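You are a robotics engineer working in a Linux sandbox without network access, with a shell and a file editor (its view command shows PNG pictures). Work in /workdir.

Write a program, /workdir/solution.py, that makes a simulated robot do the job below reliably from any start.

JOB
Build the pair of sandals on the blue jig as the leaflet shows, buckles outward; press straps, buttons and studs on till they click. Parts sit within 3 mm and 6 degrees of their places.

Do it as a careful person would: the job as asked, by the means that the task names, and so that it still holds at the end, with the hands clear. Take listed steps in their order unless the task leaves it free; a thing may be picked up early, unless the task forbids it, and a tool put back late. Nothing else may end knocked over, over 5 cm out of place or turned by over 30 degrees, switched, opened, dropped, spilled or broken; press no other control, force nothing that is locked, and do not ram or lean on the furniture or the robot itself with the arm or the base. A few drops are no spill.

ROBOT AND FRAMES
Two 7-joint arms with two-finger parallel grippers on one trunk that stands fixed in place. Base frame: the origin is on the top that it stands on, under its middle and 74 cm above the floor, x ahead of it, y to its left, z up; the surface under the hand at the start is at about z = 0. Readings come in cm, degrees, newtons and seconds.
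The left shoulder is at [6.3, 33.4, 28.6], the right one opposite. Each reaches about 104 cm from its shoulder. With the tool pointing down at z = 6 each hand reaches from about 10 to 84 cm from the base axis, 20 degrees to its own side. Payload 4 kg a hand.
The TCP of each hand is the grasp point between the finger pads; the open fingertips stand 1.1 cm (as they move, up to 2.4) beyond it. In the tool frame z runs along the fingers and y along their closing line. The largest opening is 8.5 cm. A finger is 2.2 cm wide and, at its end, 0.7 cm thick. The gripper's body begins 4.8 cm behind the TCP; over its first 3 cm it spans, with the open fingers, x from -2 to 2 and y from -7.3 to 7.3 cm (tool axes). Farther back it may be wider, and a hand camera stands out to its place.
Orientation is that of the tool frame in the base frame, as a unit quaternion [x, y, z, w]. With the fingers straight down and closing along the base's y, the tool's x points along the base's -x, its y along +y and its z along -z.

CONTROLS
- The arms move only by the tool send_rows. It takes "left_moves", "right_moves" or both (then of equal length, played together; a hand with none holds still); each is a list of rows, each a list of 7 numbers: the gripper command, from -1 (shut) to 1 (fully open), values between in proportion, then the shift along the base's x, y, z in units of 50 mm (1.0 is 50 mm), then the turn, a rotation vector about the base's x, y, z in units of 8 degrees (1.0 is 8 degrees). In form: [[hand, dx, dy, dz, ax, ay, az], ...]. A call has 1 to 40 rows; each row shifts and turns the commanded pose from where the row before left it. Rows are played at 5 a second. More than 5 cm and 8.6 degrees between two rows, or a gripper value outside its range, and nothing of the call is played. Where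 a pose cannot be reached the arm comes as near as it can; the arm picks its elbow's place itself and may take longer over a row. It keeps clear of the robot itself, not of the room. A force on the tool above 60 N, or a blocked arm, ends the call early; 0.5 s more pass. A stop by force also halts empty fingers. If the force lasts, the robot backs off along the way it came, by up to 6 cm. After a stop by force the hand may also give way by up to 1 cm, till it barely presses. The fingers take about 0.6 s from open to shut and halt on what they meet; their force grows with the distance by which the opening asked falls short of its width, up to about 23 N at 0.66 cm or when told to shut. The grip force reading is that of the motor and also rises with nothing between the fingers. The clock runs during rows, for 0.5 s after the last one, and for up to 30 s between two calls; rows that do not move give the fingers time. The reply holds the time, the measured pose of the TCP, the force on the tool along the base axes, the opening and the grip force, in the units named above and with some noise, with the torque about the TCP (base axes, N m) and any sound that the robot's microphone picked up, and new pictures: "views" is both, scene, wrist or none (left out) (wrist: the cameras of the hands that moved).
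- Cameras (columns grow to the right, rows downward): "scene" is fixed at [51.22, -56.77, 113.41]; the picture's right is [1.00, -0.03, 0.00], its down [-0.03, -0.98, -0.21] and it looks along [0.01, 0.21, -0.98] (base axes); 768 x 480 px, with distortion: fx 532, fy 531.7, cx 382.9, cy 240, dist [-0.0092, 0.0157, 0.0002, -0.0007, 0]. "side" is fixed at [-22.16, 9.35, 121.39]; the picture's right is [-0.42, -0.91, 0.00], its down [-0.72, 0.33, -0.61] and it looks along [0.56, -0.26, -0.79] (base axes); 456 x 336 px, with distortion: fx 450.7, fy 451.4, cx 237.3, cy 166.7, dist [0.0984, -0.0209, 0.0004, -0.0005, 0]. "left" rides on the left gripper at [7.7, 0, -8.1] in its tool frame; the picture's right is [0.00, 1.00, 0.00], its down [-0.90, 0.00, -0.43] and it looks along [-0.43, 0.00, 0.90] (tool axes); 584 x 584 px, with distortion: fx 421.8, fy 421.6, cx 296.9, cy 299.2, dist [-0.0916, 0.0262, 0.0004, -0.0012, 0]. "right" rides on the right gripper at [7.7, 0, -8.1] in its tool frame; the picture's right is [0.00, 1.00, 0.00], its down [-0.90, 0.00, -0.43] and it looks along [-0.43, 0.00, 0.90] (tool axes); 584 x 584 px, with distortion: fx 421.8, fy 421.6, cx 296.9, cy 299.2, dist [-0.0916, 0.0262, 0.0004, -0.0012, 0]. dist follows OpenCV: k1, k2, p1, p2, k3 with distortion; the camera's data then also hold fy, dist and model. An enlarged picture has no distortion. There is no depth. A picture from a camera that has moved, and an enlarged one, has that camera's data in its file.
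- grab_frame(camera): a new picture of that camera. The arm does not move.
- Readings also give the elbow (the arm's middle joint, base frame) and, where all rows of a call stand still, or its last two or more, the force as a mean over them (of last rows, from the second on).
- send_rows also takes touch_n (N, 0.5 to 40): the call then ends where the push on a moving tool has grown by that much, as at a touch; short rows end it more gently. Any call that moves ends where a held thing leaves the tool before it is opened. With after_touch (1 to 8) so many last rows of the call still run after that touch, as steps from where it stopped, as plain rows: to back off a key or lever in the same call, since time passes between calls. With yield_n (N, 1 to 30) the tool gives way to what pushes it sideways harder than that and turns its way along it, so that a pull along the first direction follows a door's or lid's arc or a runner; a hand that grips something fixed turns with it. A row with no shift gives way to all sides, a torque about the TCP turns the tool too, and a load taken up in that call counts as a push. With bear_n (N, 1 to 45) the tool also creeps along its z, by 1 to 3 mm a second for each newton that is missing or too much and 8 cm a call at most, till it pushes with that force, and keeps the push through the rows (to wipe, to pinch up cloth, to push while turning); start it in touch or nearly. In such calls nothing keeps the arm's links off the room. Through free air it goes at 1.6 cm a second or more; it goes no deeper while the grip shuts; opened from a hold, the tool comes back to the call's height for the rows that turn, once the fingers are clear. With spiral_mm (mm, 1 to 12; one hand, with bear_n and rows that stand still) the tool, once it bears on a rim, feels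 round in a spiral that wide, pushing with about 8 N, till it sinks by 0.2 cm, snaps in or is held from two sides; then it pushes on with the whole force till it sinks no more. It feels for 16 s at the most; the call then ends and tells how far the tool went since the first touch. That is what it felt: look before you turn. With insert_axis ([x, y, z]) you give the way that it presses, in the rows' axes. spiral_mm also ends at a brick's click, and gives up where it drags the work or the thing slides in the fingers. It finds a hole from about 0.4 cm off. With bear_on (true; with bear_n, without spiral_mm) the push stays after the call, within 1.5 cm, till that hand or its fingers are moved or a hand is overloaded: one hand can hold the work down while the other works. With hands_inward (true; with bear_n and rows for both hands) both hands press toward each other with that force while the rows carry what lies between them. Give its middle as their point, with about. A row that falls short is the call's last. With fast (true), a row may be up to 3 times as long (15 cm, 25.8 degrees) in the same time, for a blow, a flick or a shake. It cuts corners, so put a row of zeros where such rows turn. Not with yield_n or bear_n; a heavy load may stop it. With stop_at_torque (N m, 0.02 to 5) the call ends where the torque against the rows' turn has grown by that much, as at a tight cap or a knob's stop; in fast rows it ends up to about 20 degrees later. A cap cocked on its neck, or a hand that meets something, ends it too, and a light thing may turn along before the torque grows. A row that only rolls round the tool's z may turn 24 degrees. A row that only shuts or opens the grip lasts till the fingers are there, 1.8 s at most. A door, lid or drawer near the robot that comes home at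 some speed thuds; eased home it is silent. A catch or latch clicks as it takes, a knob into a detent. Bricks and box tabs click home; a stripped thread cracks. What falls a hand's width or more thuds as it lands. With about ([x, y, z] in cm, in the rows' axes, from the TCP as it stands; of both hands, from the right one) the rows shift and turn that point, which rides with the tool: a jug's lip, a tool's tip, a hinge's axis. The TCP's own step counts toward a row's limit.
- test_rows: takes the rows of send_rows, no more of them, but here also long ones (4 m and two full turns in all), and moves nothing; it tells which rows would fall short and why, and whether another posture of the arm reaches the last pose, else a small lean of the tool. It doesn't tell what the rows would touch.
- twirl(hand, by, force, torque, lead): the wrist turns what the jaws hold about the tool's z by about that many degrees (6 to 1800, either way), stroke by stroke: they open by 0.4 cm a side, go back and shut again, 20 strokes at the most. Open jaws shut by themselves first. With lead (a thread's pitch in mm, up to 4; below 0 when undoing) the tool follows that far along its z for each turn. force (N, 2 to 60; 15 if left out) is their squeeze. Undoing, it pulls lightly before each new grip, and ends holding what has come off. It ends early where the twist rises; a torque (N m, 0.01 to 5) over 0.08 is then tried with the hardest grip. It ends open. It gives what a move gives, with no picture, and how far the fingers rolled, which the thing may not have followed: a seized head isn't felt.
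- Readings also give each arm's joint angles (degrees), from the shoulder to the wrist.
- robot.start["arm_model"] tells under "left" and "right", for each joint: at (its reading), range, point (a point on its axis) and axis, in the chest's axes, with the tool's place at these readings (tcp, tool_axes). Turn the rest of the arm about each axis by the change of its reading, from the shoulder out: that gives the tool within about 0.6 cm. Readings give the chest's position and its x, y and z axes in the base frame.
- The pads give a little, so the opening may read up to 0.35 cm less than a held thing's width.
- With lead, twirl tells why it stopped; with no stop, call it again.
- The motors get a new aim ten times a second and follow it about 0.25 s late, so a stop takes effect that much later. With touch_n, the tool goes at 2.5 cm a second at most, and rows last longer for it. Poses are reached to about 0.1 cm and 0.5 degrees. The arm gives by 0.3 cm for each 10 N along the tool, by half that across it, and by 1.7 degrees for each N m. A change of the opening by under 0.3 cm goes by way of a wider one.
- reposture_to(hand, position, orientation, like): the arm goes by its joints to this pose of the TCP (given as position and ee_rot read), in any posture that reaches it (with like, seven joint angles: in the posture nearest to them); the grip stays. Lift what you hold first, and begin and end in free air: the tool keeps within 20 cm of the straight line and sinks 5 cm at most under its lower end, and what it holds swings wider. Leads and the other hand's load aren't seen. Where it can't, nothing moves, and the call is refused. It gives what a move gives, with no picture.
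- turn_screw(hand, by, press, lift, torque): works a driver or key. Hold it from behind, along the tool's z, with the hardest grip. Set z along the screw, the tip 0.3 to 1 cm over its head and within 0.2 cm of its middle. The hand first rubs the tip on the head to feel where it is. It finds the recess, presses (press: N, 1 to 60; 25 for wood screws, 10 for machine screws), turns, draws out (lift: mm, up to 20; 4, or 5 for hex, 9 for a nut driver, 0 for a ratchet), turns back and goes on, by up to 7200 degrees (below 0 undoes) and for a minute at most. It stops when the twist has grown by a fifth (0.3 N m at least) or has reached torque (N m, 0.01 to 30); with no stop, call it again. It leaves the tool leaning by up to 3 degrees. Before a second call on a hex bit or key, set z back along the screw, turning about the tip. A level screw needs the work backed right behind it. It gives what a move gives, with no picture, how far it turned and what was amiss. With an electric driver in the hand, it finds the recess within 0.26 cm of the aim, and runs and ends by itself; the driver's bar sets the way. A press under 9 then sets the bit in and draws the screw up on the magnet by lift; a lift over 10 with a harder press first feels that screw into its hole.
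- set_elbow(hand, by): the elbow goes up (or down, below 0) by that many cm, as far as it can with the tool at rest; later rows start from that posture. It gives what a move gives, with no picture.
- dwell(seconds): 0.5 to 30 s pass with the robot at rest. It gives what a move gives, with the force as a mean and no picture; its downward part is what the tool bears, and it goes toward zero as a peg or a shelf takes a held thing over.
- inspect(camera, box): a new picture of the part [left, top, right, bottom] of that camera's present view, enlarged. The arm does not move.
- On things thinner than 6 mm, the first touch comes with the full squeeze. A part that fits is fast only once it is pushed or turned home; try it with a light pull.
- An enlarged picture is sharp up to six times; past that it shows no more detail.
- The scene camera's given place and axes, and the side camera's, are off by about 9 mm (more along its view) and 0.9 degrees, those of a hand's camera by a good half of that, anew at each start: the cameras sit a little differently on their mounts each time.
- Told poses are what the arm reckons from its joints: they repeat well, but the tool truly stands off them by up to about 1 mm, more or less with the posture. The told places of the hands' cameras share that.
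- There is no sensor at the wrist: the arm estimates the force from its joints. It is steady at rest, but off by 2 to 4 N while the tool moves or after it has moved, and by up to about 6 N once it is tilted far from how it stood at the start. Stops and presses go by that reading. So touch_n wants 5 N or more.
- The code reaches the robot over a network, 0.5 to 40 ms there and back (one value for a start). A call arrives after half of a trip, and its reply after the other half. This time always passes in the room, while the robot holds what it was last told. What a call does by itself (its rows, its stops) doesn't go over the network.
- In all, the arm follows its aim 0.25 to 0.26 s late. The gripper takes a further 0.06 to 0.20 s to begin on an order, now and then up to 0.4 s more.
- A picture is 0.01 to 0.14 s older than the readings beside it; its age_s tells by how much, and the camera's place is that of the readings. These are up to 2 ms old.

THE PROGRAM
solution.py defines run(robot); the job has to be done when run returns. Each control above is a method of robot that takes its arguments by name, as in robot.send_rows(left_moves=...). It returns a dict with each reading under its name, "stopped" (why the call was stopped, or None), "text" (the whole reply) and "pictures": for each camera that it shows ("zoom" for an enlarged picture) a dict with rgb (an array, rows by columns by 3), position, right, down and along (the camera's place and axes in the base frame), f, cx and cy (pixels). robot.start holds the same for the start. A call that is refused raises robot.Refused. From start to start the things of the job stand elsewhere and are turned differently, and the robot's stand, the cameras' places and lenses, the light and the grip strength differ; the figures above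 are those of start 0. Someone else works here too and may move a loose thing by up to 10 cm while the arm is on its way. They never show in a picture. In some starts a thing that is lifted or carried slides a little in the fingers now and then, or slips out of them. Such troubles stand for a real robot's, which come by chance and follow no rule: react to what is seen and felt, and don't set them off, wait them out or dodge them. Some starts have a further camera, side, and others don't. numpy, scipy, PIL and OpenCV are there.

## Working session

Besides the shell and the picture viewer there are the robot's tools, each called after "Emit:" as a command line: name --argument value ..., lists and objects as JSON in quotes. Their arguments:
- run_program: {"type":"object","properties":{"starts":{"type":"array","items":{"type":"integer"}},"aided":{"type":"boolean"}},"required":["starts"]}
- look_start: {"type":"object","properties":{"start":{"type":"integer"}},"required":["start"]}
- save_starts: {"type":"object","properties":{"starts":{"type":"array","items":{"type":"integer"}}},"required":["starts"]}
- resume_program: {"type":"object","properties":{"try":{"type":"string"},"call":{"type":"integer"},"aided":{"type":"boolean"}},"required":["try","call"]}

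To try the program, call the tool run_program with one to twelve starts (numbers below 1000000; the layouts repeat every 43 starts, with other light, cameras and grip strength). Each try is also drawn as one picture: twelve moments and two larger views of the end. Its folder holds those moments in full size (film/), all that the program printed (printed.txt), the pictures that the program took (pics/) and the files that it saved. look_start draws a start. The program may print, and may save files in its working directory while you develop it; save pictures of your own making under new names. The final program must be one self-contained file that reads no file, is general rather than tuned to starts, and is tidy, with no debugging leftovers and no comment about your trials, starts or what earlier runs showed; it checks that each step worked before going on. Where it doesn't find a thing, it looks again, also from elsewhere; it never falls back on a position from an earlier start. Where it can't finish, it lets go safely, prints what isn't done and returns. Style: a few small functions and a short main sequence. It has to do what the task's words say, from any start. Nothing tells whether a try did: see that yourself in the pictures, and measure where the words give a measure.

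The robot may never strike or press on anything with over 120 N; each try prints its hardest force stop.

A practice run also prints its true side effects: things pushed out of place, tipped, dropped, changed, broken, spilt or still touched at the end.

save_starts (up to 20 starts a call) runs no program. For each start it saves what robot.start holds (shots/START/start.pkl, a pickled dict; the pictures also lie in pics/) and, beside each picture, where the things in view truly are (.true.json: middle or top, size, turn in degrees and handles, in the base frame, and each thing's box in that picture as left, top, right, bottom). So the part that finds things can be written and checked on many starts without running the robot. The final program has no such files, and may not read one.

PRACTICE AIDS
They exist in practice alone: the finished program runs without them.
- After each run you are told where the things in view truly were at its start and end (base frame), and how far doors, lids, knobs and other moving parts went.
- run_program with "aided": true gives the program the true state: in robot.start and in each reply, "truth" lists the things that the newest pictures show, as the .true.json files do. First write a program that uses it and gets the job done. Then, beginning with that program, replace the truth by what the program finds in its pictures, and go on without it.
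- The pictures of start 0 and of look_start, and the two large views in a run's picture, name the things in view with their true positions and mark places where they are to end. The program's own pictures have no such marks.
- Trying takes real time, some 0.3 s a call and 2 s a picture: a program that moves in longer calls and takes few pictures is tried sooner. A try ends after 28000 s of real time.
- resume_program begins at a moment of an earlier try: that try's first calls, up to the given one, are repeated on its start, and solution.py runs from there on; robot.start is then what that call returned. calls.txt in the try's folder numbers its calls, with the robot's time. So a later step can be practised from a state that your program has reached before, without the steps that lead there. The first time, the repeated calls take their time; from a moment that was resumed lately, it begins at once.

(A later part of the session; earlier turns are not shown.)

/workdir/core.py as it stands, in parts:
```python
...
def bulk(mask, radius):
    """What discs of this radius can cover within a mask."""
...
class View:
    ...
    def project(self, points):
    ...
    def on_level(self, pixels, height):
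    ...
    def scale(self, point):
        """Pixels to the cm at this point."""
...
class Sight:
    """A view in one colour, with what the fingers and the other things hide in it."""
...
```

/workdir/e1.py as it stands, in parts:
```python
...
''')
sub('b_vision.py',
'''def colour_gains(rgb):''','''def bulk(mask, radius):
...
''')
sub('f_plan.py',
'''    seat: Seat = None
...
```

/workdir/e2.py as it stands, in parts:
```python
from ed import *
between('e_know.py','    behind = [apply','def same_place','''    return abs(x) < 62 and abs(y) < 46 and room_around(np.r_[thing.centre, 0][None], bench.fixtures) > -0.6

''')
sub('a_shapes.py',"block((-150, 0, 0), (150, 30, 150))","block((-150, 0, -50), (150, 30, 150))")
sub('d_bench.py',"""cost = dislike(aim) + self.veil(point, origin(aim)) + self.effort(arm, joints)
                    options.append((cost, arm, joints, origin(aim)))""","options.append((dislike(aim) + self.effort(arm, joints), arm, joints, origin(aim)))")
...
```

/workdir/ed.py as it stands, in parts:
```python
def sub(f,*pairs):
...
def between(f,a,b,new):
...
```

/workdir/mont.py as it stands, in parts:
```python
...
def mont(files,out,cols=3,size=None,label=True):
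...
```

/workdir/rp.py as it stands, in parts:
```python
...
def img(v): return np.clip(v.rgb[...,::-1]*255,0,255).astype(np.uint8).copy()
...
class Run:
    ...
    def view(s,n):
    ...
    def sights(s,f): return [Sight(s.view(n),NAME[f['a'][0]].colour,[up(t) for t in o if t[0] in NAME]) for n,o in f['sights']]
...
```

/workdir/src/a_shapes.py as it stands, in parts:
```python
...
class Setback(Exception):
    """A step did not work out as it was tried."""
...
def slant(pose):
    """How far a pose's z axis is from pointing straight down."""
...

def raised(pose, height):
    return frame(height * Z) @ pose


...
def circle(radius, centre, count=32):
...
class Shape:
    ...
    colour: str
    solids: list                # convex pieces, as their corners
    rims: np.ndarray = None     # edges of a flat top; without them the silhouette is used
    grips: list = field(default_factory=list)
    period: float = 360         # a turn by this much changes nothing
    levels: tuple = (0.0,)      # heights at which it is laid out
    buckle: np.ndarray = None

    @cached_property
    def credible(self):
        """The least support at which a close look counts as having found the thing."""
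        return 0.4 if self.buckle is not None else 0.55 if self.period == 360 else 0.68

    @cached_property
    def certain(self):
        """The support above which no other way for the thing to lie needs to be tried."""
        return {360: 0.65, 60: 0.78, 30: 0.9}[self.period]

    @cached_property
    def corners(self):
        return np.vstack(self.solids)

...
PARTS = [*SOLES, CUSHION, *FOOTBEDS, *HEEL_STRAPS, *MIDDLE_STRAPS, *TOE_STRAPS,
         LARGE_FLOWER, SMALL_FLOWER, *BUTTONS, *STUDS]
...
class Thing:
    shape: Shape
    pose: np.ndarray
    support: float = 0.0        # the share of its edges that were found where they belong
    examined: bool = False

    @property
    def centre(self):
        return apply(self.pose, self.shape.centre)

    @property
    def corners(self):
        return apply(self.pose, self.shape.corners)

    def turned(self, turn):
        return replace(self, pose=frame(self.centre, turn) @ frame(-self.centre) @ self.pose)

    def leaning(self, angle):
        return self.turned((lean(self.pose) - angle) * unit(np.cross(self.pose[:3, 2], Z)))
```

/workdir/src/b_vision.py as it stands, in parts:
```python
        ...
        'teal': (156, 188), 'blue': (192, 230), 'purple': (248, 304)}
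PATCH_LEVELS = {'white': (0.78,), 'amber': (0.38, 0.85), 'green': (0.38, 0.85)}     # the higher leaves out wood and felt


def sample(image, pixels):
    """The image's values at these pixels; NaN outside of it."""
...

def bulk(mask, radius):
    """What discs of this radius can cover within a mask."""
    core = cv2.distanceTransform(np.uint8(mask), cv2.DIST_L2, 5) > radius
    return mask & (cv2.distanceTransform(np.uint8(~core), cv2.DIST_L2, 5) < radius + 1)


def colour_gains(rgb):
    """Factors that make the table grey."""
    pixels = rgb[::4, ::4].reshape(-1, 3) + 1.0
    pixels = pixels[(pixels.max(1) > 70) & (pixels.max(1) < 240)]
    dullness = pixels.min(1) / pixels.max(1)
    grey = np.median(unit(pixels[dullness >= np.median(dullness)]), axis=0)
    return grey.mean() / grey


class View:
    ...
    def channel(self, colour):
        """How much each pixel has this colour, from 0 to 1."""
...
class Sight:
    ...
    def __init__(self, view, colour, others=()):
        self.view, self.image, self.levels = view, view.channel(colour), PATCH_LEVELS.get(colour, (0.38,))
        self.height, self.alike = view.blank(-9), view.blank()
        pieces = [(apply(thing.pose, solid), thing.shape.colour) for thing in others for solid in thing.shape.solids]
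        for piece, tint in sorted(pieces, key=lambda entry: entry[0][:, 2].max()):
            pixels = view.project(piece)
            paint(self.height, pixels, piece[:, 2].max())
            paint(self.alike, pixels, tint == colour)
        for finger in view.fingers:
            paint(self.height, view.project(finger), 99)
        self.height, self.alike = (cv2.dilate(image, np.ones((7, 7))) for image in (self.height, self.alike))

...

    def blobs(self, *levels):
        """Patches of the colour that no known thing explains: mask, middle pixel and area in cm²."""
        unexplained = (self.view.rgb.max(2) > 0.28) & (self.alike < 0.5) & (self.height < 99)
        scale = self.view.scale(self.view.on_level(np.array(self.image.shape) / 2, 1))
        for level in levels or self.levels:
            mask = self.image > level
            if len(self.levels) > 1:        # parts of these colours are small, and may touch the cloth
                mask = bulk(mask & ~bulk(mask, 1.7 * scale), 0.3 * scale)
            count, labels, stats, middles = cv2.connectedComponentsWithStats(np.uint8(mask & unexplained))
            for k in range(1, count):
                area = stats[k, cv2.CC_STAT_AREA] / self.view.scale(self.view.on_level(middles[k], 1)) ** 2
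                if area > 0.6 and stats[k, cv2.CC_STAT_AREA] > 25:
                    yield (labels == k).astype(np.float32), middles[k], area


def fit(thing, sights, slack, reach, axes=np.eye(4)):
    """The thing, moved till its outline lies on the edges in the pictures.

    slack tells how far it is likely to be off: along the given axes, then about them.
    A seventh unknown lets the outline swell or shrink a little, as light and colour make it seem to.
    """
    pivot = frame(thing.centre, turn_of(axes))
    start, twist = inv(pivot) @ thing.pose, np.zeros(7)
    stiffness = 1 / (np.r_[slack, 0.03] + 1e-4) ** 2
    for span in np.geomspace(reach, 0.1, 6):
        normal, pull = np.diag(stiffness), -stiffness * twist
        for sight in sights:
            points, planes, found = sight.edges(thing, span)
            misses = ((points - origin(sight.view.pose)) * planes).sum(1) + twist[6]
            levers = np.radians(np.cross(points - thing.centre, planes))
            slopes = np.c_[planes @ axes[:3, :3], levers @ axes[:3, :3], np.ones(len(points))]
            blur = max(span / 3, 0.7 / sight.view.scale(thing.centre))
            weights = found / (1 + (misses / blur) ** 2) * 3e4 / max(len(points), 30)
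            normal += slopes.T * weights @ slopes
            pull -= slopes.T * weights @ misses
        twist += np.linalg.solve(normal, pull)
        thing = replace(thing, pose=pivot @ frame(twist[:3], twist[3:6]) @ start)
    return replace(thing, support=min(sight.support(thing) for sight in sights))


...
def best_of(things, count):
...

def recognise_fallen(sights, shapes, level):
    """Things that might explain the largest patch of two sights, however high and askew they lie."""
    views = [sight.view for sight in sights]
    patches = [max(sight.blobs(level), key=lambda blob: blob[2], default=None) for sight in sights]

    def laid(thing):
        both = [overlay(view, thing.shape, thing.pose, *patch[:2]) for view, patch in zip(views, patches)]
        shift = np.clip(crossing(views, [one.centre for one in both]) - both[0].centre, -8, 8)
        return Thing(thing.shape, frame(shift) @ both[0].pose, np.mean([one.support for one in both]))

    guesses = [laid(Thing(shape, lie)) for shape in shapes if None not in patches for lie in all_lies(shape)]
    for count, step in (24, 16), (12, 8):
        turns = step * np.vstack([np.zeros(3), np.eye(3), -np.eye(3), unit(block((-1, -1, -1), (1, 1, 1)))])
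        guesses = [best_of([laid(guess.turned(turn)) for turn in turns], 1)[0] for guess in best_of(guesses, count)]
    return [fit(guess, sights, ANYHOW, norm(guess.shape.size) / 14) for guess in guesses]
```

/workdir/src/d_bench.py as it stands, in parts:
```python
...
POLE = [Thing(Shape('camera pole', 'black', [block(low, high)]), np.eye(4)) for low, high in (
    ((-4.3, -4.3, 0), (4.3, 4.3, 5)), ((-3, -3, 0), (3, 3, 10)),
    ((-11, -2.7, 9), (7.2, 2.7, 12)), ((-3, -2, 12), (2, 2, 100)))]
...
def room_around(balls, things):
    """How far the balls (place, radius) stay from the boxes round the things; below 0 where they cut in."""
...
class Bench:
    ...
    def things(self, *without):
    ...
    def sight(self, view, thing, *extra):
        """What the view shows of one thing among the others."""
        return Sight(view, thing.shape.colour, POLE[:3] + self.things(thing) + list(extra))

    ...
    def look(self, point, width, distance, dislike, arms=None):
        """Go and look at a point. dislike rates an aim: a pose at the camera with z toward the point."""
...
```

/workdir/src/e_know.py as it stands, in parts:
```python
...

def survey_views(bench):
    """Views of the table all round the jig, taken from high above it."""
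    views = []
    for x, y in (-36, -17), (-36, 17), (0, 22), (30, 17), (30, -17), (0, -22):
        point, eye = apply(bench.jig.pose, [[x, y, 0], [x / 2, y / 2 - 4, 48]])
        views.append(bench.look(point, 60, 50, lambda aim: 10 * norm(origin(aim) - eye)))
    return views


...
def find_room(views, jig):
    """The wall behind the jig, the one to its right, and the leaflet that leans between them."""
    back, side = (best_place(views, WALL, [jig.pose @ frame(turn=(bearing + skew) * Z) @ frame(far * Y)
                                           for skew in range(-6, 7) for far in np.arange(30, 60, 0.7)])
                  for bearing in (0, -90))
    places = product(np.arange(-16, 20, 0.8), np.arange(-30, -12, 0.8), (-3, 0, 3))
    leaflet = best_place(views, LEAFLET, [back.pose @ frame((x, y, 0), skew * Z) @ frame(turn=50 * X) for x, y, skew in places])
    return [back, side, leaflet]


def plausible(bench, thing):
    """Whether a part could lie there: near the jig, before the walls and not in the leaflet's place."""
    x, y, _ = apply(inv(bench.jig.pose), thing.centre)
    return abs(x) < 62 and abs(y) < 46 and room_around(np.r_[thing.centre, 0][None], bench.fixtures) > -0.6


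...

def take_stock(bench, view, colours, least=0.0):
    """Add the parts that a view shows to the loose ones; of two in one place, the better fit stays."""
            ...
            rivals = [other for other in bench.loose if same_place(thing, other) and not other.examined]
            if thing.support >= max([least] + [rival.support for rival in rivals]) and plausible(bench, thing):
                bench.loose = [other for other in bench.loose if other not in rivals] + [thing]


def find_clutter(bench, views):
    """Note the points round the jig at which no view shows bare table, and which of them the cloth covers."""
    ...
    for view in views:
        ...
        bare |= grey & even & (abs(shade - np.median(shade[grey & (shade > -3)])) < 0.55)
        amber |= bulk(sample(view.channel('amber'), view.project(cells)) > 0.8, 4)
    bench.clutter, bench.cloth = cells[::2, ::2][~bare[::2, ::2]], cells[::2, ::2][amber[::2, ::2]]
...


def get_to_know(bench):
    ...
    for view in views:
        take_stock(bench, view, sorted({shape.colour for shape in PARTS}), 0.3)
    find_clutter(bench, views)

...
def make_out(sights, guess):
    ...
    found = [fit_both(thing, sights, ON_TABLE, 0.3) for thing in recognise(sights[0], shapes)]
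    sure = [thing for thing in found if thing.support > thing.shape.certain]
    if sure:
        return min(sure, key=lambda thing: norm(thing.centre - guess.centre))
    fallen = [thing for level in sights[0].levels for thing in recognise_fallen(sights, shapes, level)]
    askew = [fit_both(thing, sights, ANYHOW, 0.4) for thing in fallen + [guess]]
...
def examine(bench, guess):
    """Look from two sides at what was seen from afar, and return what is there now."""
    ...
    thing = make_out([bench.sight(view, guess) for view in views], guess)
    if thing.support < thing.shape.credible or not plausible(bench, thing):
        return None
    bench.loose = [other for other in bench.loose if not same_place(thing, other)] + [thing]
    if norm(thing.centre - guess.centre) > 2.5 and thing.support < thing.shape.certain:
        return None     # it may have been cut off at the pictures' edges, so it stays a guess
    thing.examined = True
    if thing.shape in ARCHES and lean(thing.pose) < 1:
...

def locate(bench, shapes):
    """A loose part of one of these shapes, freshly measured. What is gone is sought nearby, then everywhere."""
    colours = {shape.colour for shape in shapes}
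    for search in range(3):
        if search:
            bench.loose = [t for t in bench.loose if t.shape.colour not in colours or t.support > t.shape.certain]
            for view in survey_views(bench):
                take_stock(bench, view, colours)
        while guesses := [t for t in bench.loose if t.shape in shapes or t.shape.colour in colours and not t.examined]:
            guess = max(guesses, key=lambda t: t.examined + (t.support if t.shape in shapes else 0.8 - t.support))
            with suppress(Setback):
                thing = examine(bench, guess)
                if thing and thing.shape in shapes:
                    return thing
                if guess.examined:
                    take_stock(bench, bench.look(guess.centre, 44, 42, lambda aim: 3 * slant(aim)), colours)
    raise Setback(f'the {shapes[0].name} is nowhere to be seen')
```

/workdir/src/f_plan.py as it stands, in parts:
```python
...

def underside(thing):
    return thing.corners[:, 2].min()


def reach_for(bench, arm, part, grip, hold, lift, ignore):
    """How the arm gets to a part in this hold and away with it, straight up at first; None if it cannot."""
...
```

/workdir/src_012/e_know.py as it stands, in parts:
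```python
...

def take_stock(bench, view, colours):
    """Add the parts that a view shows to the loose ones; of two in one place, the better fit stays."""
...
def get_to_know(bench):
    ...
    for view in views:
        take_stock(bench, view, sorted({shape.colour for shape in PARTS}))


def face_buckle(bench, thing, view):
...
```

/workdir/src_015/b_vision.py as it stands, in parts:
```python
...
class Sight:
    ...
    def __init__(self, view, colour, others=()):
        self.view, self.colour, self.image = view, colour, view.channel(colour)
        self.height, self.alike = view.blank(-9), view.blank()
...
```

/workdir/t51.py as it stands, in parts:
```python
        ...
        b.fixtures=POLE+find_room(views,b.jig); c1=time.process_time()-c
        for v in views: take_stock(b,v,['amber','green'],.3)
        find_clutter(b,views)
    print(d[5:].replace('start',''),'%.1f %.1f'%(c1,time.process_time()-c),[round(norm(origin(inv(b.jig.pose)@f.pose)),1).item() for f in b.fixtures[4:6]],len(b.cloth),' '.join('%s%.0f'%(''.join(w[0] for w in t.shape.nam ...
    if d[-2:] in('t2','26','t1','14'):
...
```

View /workdir/v/m.png

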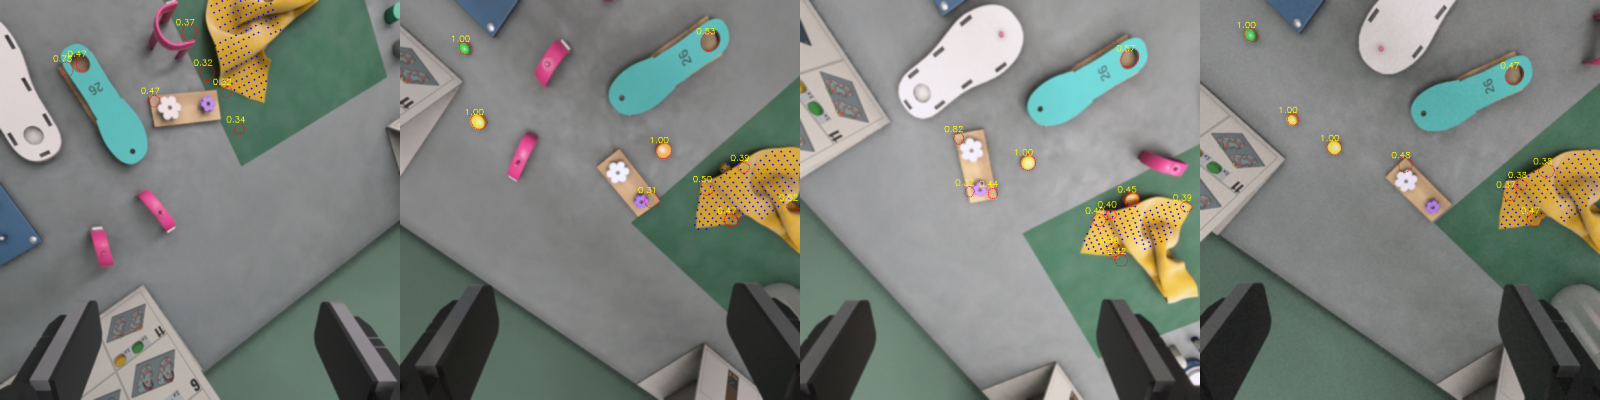

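```bash
cd /workdir && cat > t52.py <<'E'
from rp import *
ims=[]
for nm,pt in ('2',[20.5,6.3,.6]),('26',[32.3,44.6,.6]):
  r=Run('016_start'+nm)
  for n in 5,7:
    v=r.view(n); s=Sight(v,'amber'); u=v.project(np.array(pt)); sc=v.scale(v.on_level(np.array([292,292]),1))
    def crop(im): return cv2.resize(cv2.getRectSubPix(im,(64,64),tuple(u.round().tolist())),(200,200),interpolation=0)
    def th(l): m=s.image>l; return bulk(m&~bulk(m,1.7*sc),.3*sc)
    ims+=[crop(img(v)),crop(cv2.cvtColor(np.uint8(s.image*255),8)),crop(np.uint8(np.dstack([v.rgb.max(2)>.28,th(.38),s.image>.38])*255)),crop(np.uint8(np.dstack([v.rgb.max(2)>.28,th(.85),s.image>.85])*255))]
mont(ims,'v/m.png',8,200)
E
python3 t52.py
```

```text
(no output)
```

View /workdir/v/m.png

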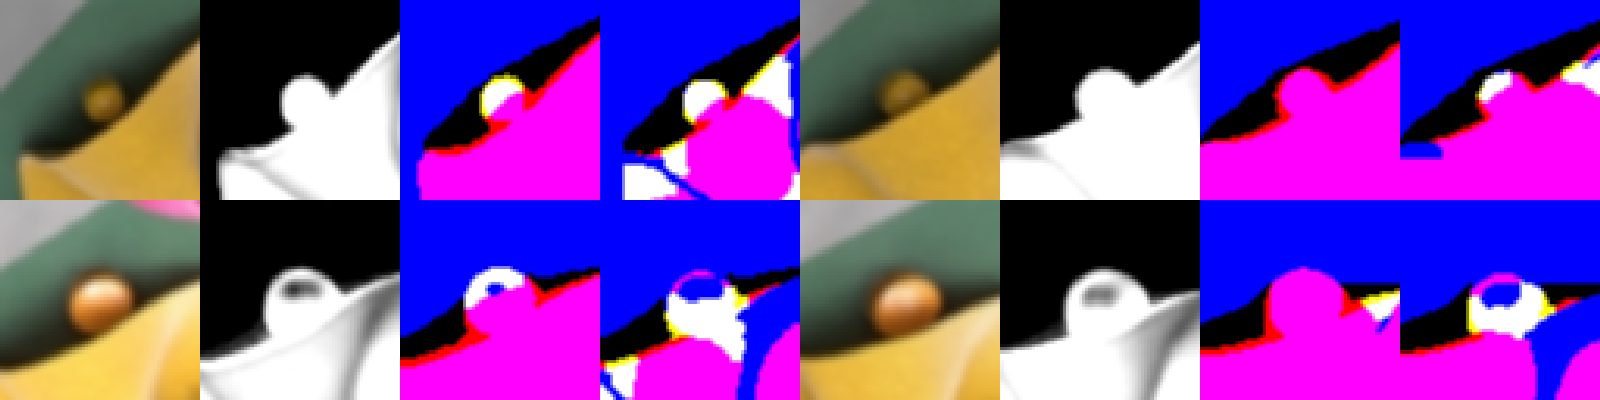

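```bash
cd /workdir && cat > e3.py <<'E'
from ed import *
between('b_vision.py','def bulk(mask','def colour_gains','''def bulges(mask, scale):
    """The round swellings of a mask that are about as large as a button, even where they touch something larger."""
    depth = cv2.distanceTransform(mask, cv2.DIST_L2, cv2.DIST_MASK_PRECISE)
    peaks = depth >= cv2.dilate(depth, np.ones((2 * int(scale / 8) + 1,) * 2))
    discs = np.zeros_like(mask)
    for row, column in np.argwhere(peaks & (depth > 0.5 * scale) & (depth < 1.4 * scale)).tolist():
        cv2.circle(discs, (column, row), int(depth[row, column]), 1, -1)
    return discs


''')
between('b_vision.py','    def blobs(self','def fit(','''    def masks(self):
        """Ways to pick out the pixels of the colour that no known thing explains."""
        unexplained = (self.view.rgb.max(2) > 0.28) & (self.alike < 0.5) & (self.height < 99)
        faint, strong = (np.uint8(unexplained & (self.image > level)) for level in (0.38, 0.82))
        if self.colour in ('amber', 'green'):       # wood, cloth and felt have these too
            return [faint, strong, bulges(faint, self.view.scale(self.view.on_level(np.array(faint.shape) / 2, 1)))]
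        return [strong if self.colour == 'white' else faint]

    def blobs(self, *masks):
        """The patches in these masks, or else in all: mask, middle pixel and area in cm²."""
        for mask in masks or self.masks():
            count, labels, stats, middles = cv2.connectedComponentsWithStats(mask)
            for k in range(1, count):
                area = stats[k, cv2.CC_STAT_AREA] / self.view.scale(self.view.on_level(middles[k], 1)) ** 2
                if area > 0.6 and stats[k, cv2.CC_STAT_AREA] > 25:
                    yield (labels == k).astype(np.float32), middles[k], area


''')
sub('b_vision.py',"PATCH_LEVELS = {'white': (0.78,), 'amber': (0.38, 0.85), 'green': (0.38, 0.85)}     # the higher leaves out wood and felt\n","",
"self.view, self.image, self.levels = view, view.channel(colour), PATCH_LEVELS.get(colour, (0.38,))","self.view, self.colour, self.image = view, colour, view.channel(colour)",
"for level in (0.38, 0.82))","for level in (0.38, 0.85))",
"        return [strong if self.colour == 'white' else faint]","        return [faint]",
"        faint, strong = (np.uint8(unexplained & (self.image > level)) for level in (0.38, 0.85))\n","        faint = np.uint8(unexplained & (self.image > (0.78 if self.colour == 'white' else 0.38)))\n",
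"            return [faint, strong, bulges(faint, self.view.scale(self.view.on_level(np.array(faint.shape) / 2, 1)))]",
"""            scale = self.view.scale(self.view.on_level(np.array(faint.shape) / 2, 1))
            return [faint, faint & (self.image > 0.85), bulges(faint, scale)]""",
'''def recognise_fallen(sights, shapes, level):
    """Things that might explain the largest patch of two sights, however high and askew they lie."""
    views = [sight.view for sight in sights]
    patches = [max(sight.blobs(level), key=lambda blob: blob[2], default=None) for sight in sights]
''','''def recognise_fallen(sights, masks, shapes):
    """Things that might explain the chief patch in a mask of each sight, however high and askew they lie."""
    views, largest = [sight.view for sight in sights], max(norm(shape.size) for shape in shapes) ** 2
    patches = [max((blob for blob in sight.blobs(mask) if blob[2] < largest), key=itemgetter(2), default=None)
               for sight, mask in zip(sights, masks)]
''')
sub('e_know.py',"    fallen = [thing for level in sights[0].levels for thing in recognise_fallen(sights, shapes, level)]",
"    fallen = [thing for masks in zip(*map(Sight.masks, sights)) for thing in recognise_fallen(sights, masks, shapes)]",
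"amber |= bulk(sample(view.channel('amber'), view.project(cells)) > 0.8, 4)",
"""tinted = np.uint8(sample(view.channel('amber'), view.project(cells)) > 0.8)
        amber |= cv2.morphologyEx(tinted, cv2.MORPH_OPEN, np.ones((7, 7))) > 0""",
"np.arange(30, 60, 0.7)","np.arange(30, 60, 0.4)",
'''def survey_views(bench):
    """Views of the table all round the jig, taken from high above it."""''','''def survey_views(bench, spread=0.5):
    """Views of the table all round the jig; the camera goes this share of the way out from above the jig."""''',
"[x / 2, y / 2 - 4, 48]","[spread * x, spread * y - 4, 48]",
"    for search in range(3):\n        if search:\n","    for spread in None, 0.3, 0.75:\n        if spread:\n",
"            for view in survey_views(bench):\n                take_stock","            for view in survey_views(bench, spread):\n                take_stock",
"def take_stock(bench, view, colours, least=0.0):","def take_stock(bench, view, colours):",
"if thing.support >= max([least] + [rival.support for rival in rivals]) and plausible","if all(thing.support > rival.support for rival in rivals) and plausible",
"for shape in PARTS}), 0.3)\n","for shape in PARTS}))\n    forget_doubtful(bench)\n",
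"def find_clutter(",'''def forget_doubtful(bench):
    bench.loose = [t for t in bench.loose if t.examined or t.support > (0.3 if t.shape.period == 360 else 0.6)]


def find_clutter(''',
'''                if thing and thing.shape in shapes:
''','''                if thing and thing.shape in shapes:
                    forget_doubtful(bench)
''')
sub('d_bench.py',"        return Sight(view, thing.shape.colour, POLE[:3] + self.things(thing) + list(extra))",
"""        others = [t for t in self.things(thing) if t in self.mounted or t.examined or t.support > t.shape.credible]
        return Sight(view, thing.shape.colour, POLE[:3] + others + list(extra))""")
s=open('t51.py').read().replace("['amber','green'],.3)","['amber','green'])").replace("best_of(b.loose,30)))","best_of(b.loose,30) if t.support<.95), [[round(t.support,2).item() for t in b.loose if norm(t.centre-p)<1.5] for p in ([20.5,6.3,.6],[32.3,44.6,.6])])"); open('t51.py','w').write(s)
E
python3 e3.py && sh build.sh && python3 t51.py
```

```text
016_14 0.5 2.9 [46.0, 46.4] 136 hc93 yb75 yb53 ys50 yb47 yb45 ys43 ys41 yb36 hc36 gs35 gb34 gs34 gb33 gb33 gb32 gb29 ys27 gb26 yb23 ys23 yb21 gs19 gs18 ys17 [[], []]
016_15 0.5 3.2 [46.0, 45.6] 133 yb67 yb66 yb55 ys49 ys48 yb42 ys38 yb34 yb34 ys34 yb32 ys32 ys28 yb27 gs23 ys23 yb22 gb21 hc21 gb21 yb20 gb20 gb19 gb17 [[0.23], []]
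016_16 0.5 2.8 [46.0, 46.4] 140 yb74 ys69 yb63 gb42 gb42 ys40 yb38 ys38 gb35 hc32 ys32 hc29 hc28 gb26 ys25 gb24 ys24 gb23 gb21 gb21 yb20 yb18 hc17 gb17 [[], []]
016_2 0.5 2.8 [45.6, 46.0] 150 hc71 ys62 yb53 ys53 yb52 ys48 yb45 ys37 ys36 gb35 yb32 ys29 ys28 yb26 ys25 gb23 yb22 gb21 gb19 gs17 gb16 hc6 yb0 gs0 gb0 [[0.0], []]
016_20 0.4 3.1 [46.0, 45.6] 126 hc87 hc82 yb69 yb67 yb61 ys44 ys39 hc38 yb34 hc34 yb31 gb31 yb29 gb27 gb23 yb23 yb22 yb22 gs21 ys21 gb20 gb19 gs19 gb16 gs12 [[], []]
016_23 0.5 3.0 [46.0, 45.2] 134 yb70 yb68 yb59 gb55 yb52 yb48 ys44 yb41 ys40 hc38 yb35 yb34 yb33 ys27 gb22 gb21 yb15 yb13 gs2 gb0 gb0 gs0 gs0 gb0 [[], []]
016_24 0.5 2.5 [44.8, 45.2] 130 hc92 ys78 yb71 yb63 yb61 ys48 yb39 yb38 ys38 yb35 hc35 hc32 yb31 yb26 ys26 hc24 yb22 gb18 gs17 gs0 [[], []]
016_26 0.5 2.8 [46.0, 45.2] 120 yb82 yb63 yb57 yb56 ys48 hc45 yb42 ys40 yb32 hc32 yb31 yb29 hc27 gb26 gb26 hc26 yb25 gb24 gb23 gb21 gb21 gb20 ys19 gs18 [[], [0.45]]
016_27 0.4 2.2 [45.6, 45.2] 137 yb74 yb67 yb63 yb61 gs60 yb57 yb56 yb54 yb54 yb52 ys50 yb45 yb39 yb37 yb33 gb31 yb30 ys29 ys27 yb27 gs21 gs20 gs17 gs16 [[], []]
016_28 0.4 2.4 [46.4, 47.6] 128 ys75 yb64 yb61 yb58 ys48 yb39 yb38 yb33 gs31 hc29 yb29 hc29 gb28 yb27 yb25 gb23 yb22 gs20 yb19 gs19 gs18 gb17 gb15 gb15 [[], []]
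016_6 0.4 2.2 [44.0, 44.0] 120 hc79 hc73 yb59 yb58 yb57 ys45 yb45 hc44 hc38 yb38 yb36 yb34 yb30 yb29 gb25 gb20 gs20 gs18 gs17 yb17 ys14 gs3 gs0 gs0 gb0 gs0 [[], []]
016_9 0.5 2.7 [44.8, 45.6] 134 yb71 ys66 yb57 yb56 yb50 ys50 yb45 ys37 yb35 yb29 ys29 gs28 yb26 gb25 ys25 gs22 gb21 gb21 gs19 gb19 yb18 ys18 gs18 [[], []]
012_1 0.4 2.5 [46.4, 46.0] 133 yb63 ys50 ys50 ys47 yb43 ys40 hc39 yb35 hc32 gb32 gb30 hc28 ys24 gs22 gs21 gs19 gs19 gs18 gb18 gs17 gs16 hc15 gs14 gb4 [[], []]
012_3 0.5 2.8 [45.6, 44.4] 122 hc87 yb85 hc74 yb71 yb66 yb59 ys50 ys43 yb40 yb37 yb32 yb31 hc31 yb29 hc29 yb29 ys25 hc24 gb23 gs21 gs19 gb19 gb18 gb17 yb12 ys12 [[], []]
012_4 0.5 3.2 [46.0, 45.6] 110 hc90 ys79 yb62 yb58 gb55 yb53 ys52 yb52 yb52 gb46 gb44 yb40 ys36 yb32 gb32 gb31 gb31 gs29 gb29 gb28 ys27 ys27 yb25 gb24 hc23 [[], []]
```

```bash
cd /workdir && cat > e4.py <<'E'
from ed import *
sub('e_know.py','''    if norm(thing.centre - guess.centre) > 2.5 and thing.support < thing.shape.certain:
        return None     # it may have been cut off at the pictures' edges, so it stays a guess
''','',
"    return abs(x) < 62 and abs(y) < 46 and room_around(np.r_[thing.centre, 0][None], bench.fixtures) > -0.6",
"""    room = room_around(np.r_[thing.centre, 0][None], bench.fixtures)
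    return abs(x) < 66 and abs(y) < 48 and min(room, underside(thing)) > -0.5""",
"near the jig, before the walls and not in the leaflet's place.","near the jig, and not within the table, a wall or the leaflet.")
sub('f_plan.py','''def underside(thing):
    return thing.corners[:, 2].min()


''','')
sub('a_shapes.py',"def raised(pose, height):",'''def underside(thing):
    return thing.corners[:, 2].min()


def raised(pose, height):''')
between('e_know.py','def locate(',None,'''def locate(bench, shapes):
    """A loose part of one of these shapes, freshly measured. What is gone is sought nearby, then everywhere."""
    colours = {shape.colour for shape in shapes}

    def promise(thing):
        if thing.examined:
            return thing.support + (2 if thing.certain else -2)
        return thing.support if thing.shape in shapes else 0.8 - thing.support

    for spread in None, 0.3, 0.75:
        if spread:
            bench.loose = [thing for thing in bench.loose if thing.certain or thing.shape.colour not in colours]
            for view in survey_views(bench, spread):
                take_stock(bench, view, colours)
        while guesses := [t for t in bench.loose if t.shape in shapes or t.shape.colour in colours and not t.examined]:
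            guess = max(guesses, key=promise)
            with suppress(Setback):
                thing = examine(bench, guess)
                if thing and thing.shape in shapes and (thing.certain or guess.examined):
                    forget_doubtful(bench)
                    return thing
                if guess.examined:
                    take_stock(bench, bench.look(guess.centre, 44, 42, lambda aim: 3 * slant(aim)), colours)
    raise Setback(f'the {shapes[0].name} is nowhere to be seen')


''')
sub('a_shapes.py','''    @cached_property
    def certain(self):
        """The support above which no other way for the thing to lie needs to be tried."""
        return {360: 0.65, 60: 0.78, 30: 0.9}[self.period]

''','','''    @cached_property
    def credible(self):
        """The least support at which a close look counts as having found the thing."""
        return 0.4 if self.buckle is not None else 0.55 if self.period == 360 else 0.68

''','',
'''    examined: bool = False

''','''    examined: bool = False

    @property
    def credible(self):
        """Whether it fits well enough to count as found."""
        return self.support > (0.4 if self.shape.buckle is not None else 0.55 if self.shape.period == 360 else 0.66)

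    @property
    def certain(self):
        """Whether it fits so well that nothing else needs to be tried."""
        return self.support > {360: 0.65, 60: 0.78, 30: 0.9}[self.shape.period]

''')
sub('e_know.py',"if thing.support > thing.shape.certain]","if thing.certain]","    if thing.support < thing.shape.credible or not plausible(bench, thing):","    if not (thing.credible and plausible(bench, thing)):")
sub('d_bench.py',"t.support > t.shape.credible]","t.credible]")
E
python3 e4.py && sh build.sh && grep -n "examined" src/[a-y]*.py | cut -c1-170
```

```text
src/a_shapes.py:314:    examined: bool = False
src/d_bench.py:69:        others = [t for t in self.things(thing) if t in self.mounted or t.examined or t.credible]
src/e_know.py:105:        sight = Sight(view, colour, POLE[:3] + bench.mounted + [thing for thing in bench.loose if thing.examined])
src/e_know.py:107:            rivals = [other for other in bench.loose if same_place(thing, other) and not other.examined]
src/e_know.py:113:    bench.loose = [t for t in bench.loose if t.examined or t.support > (0.3 if t.shape.period == 360 else 0.6)]
src/e_know.py:203:    thing.examined = True
src/e_know.py:214:        if thing.examined:
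src/e_know.py:223:        while guesses := [t for t in bench.loose if t.shape in shapes or t.shape.colour in colours and not t.examined]:
src/e_know.py:227:                if thing and thing.shape in shapes and (thing.certain or guess.examined):
src/e_know.py:230:                if guess.examined:
src/g_work.py:18:    if arm.load.examined or lean(held.pose) > 10:
src/g_work.py:23:    arm.load = Thing(held.shape, inv(view.tool) @ seen.pose, seen.support, examined=True)
src/g_work.py:72:    arm, part = reach.arm, Thing(reach.seat.shape, reach.seat.pose, examined=True)
src/g_work.py:122:    part = Thing(seat.shape, seat.pose @ spin, examined=True)
```

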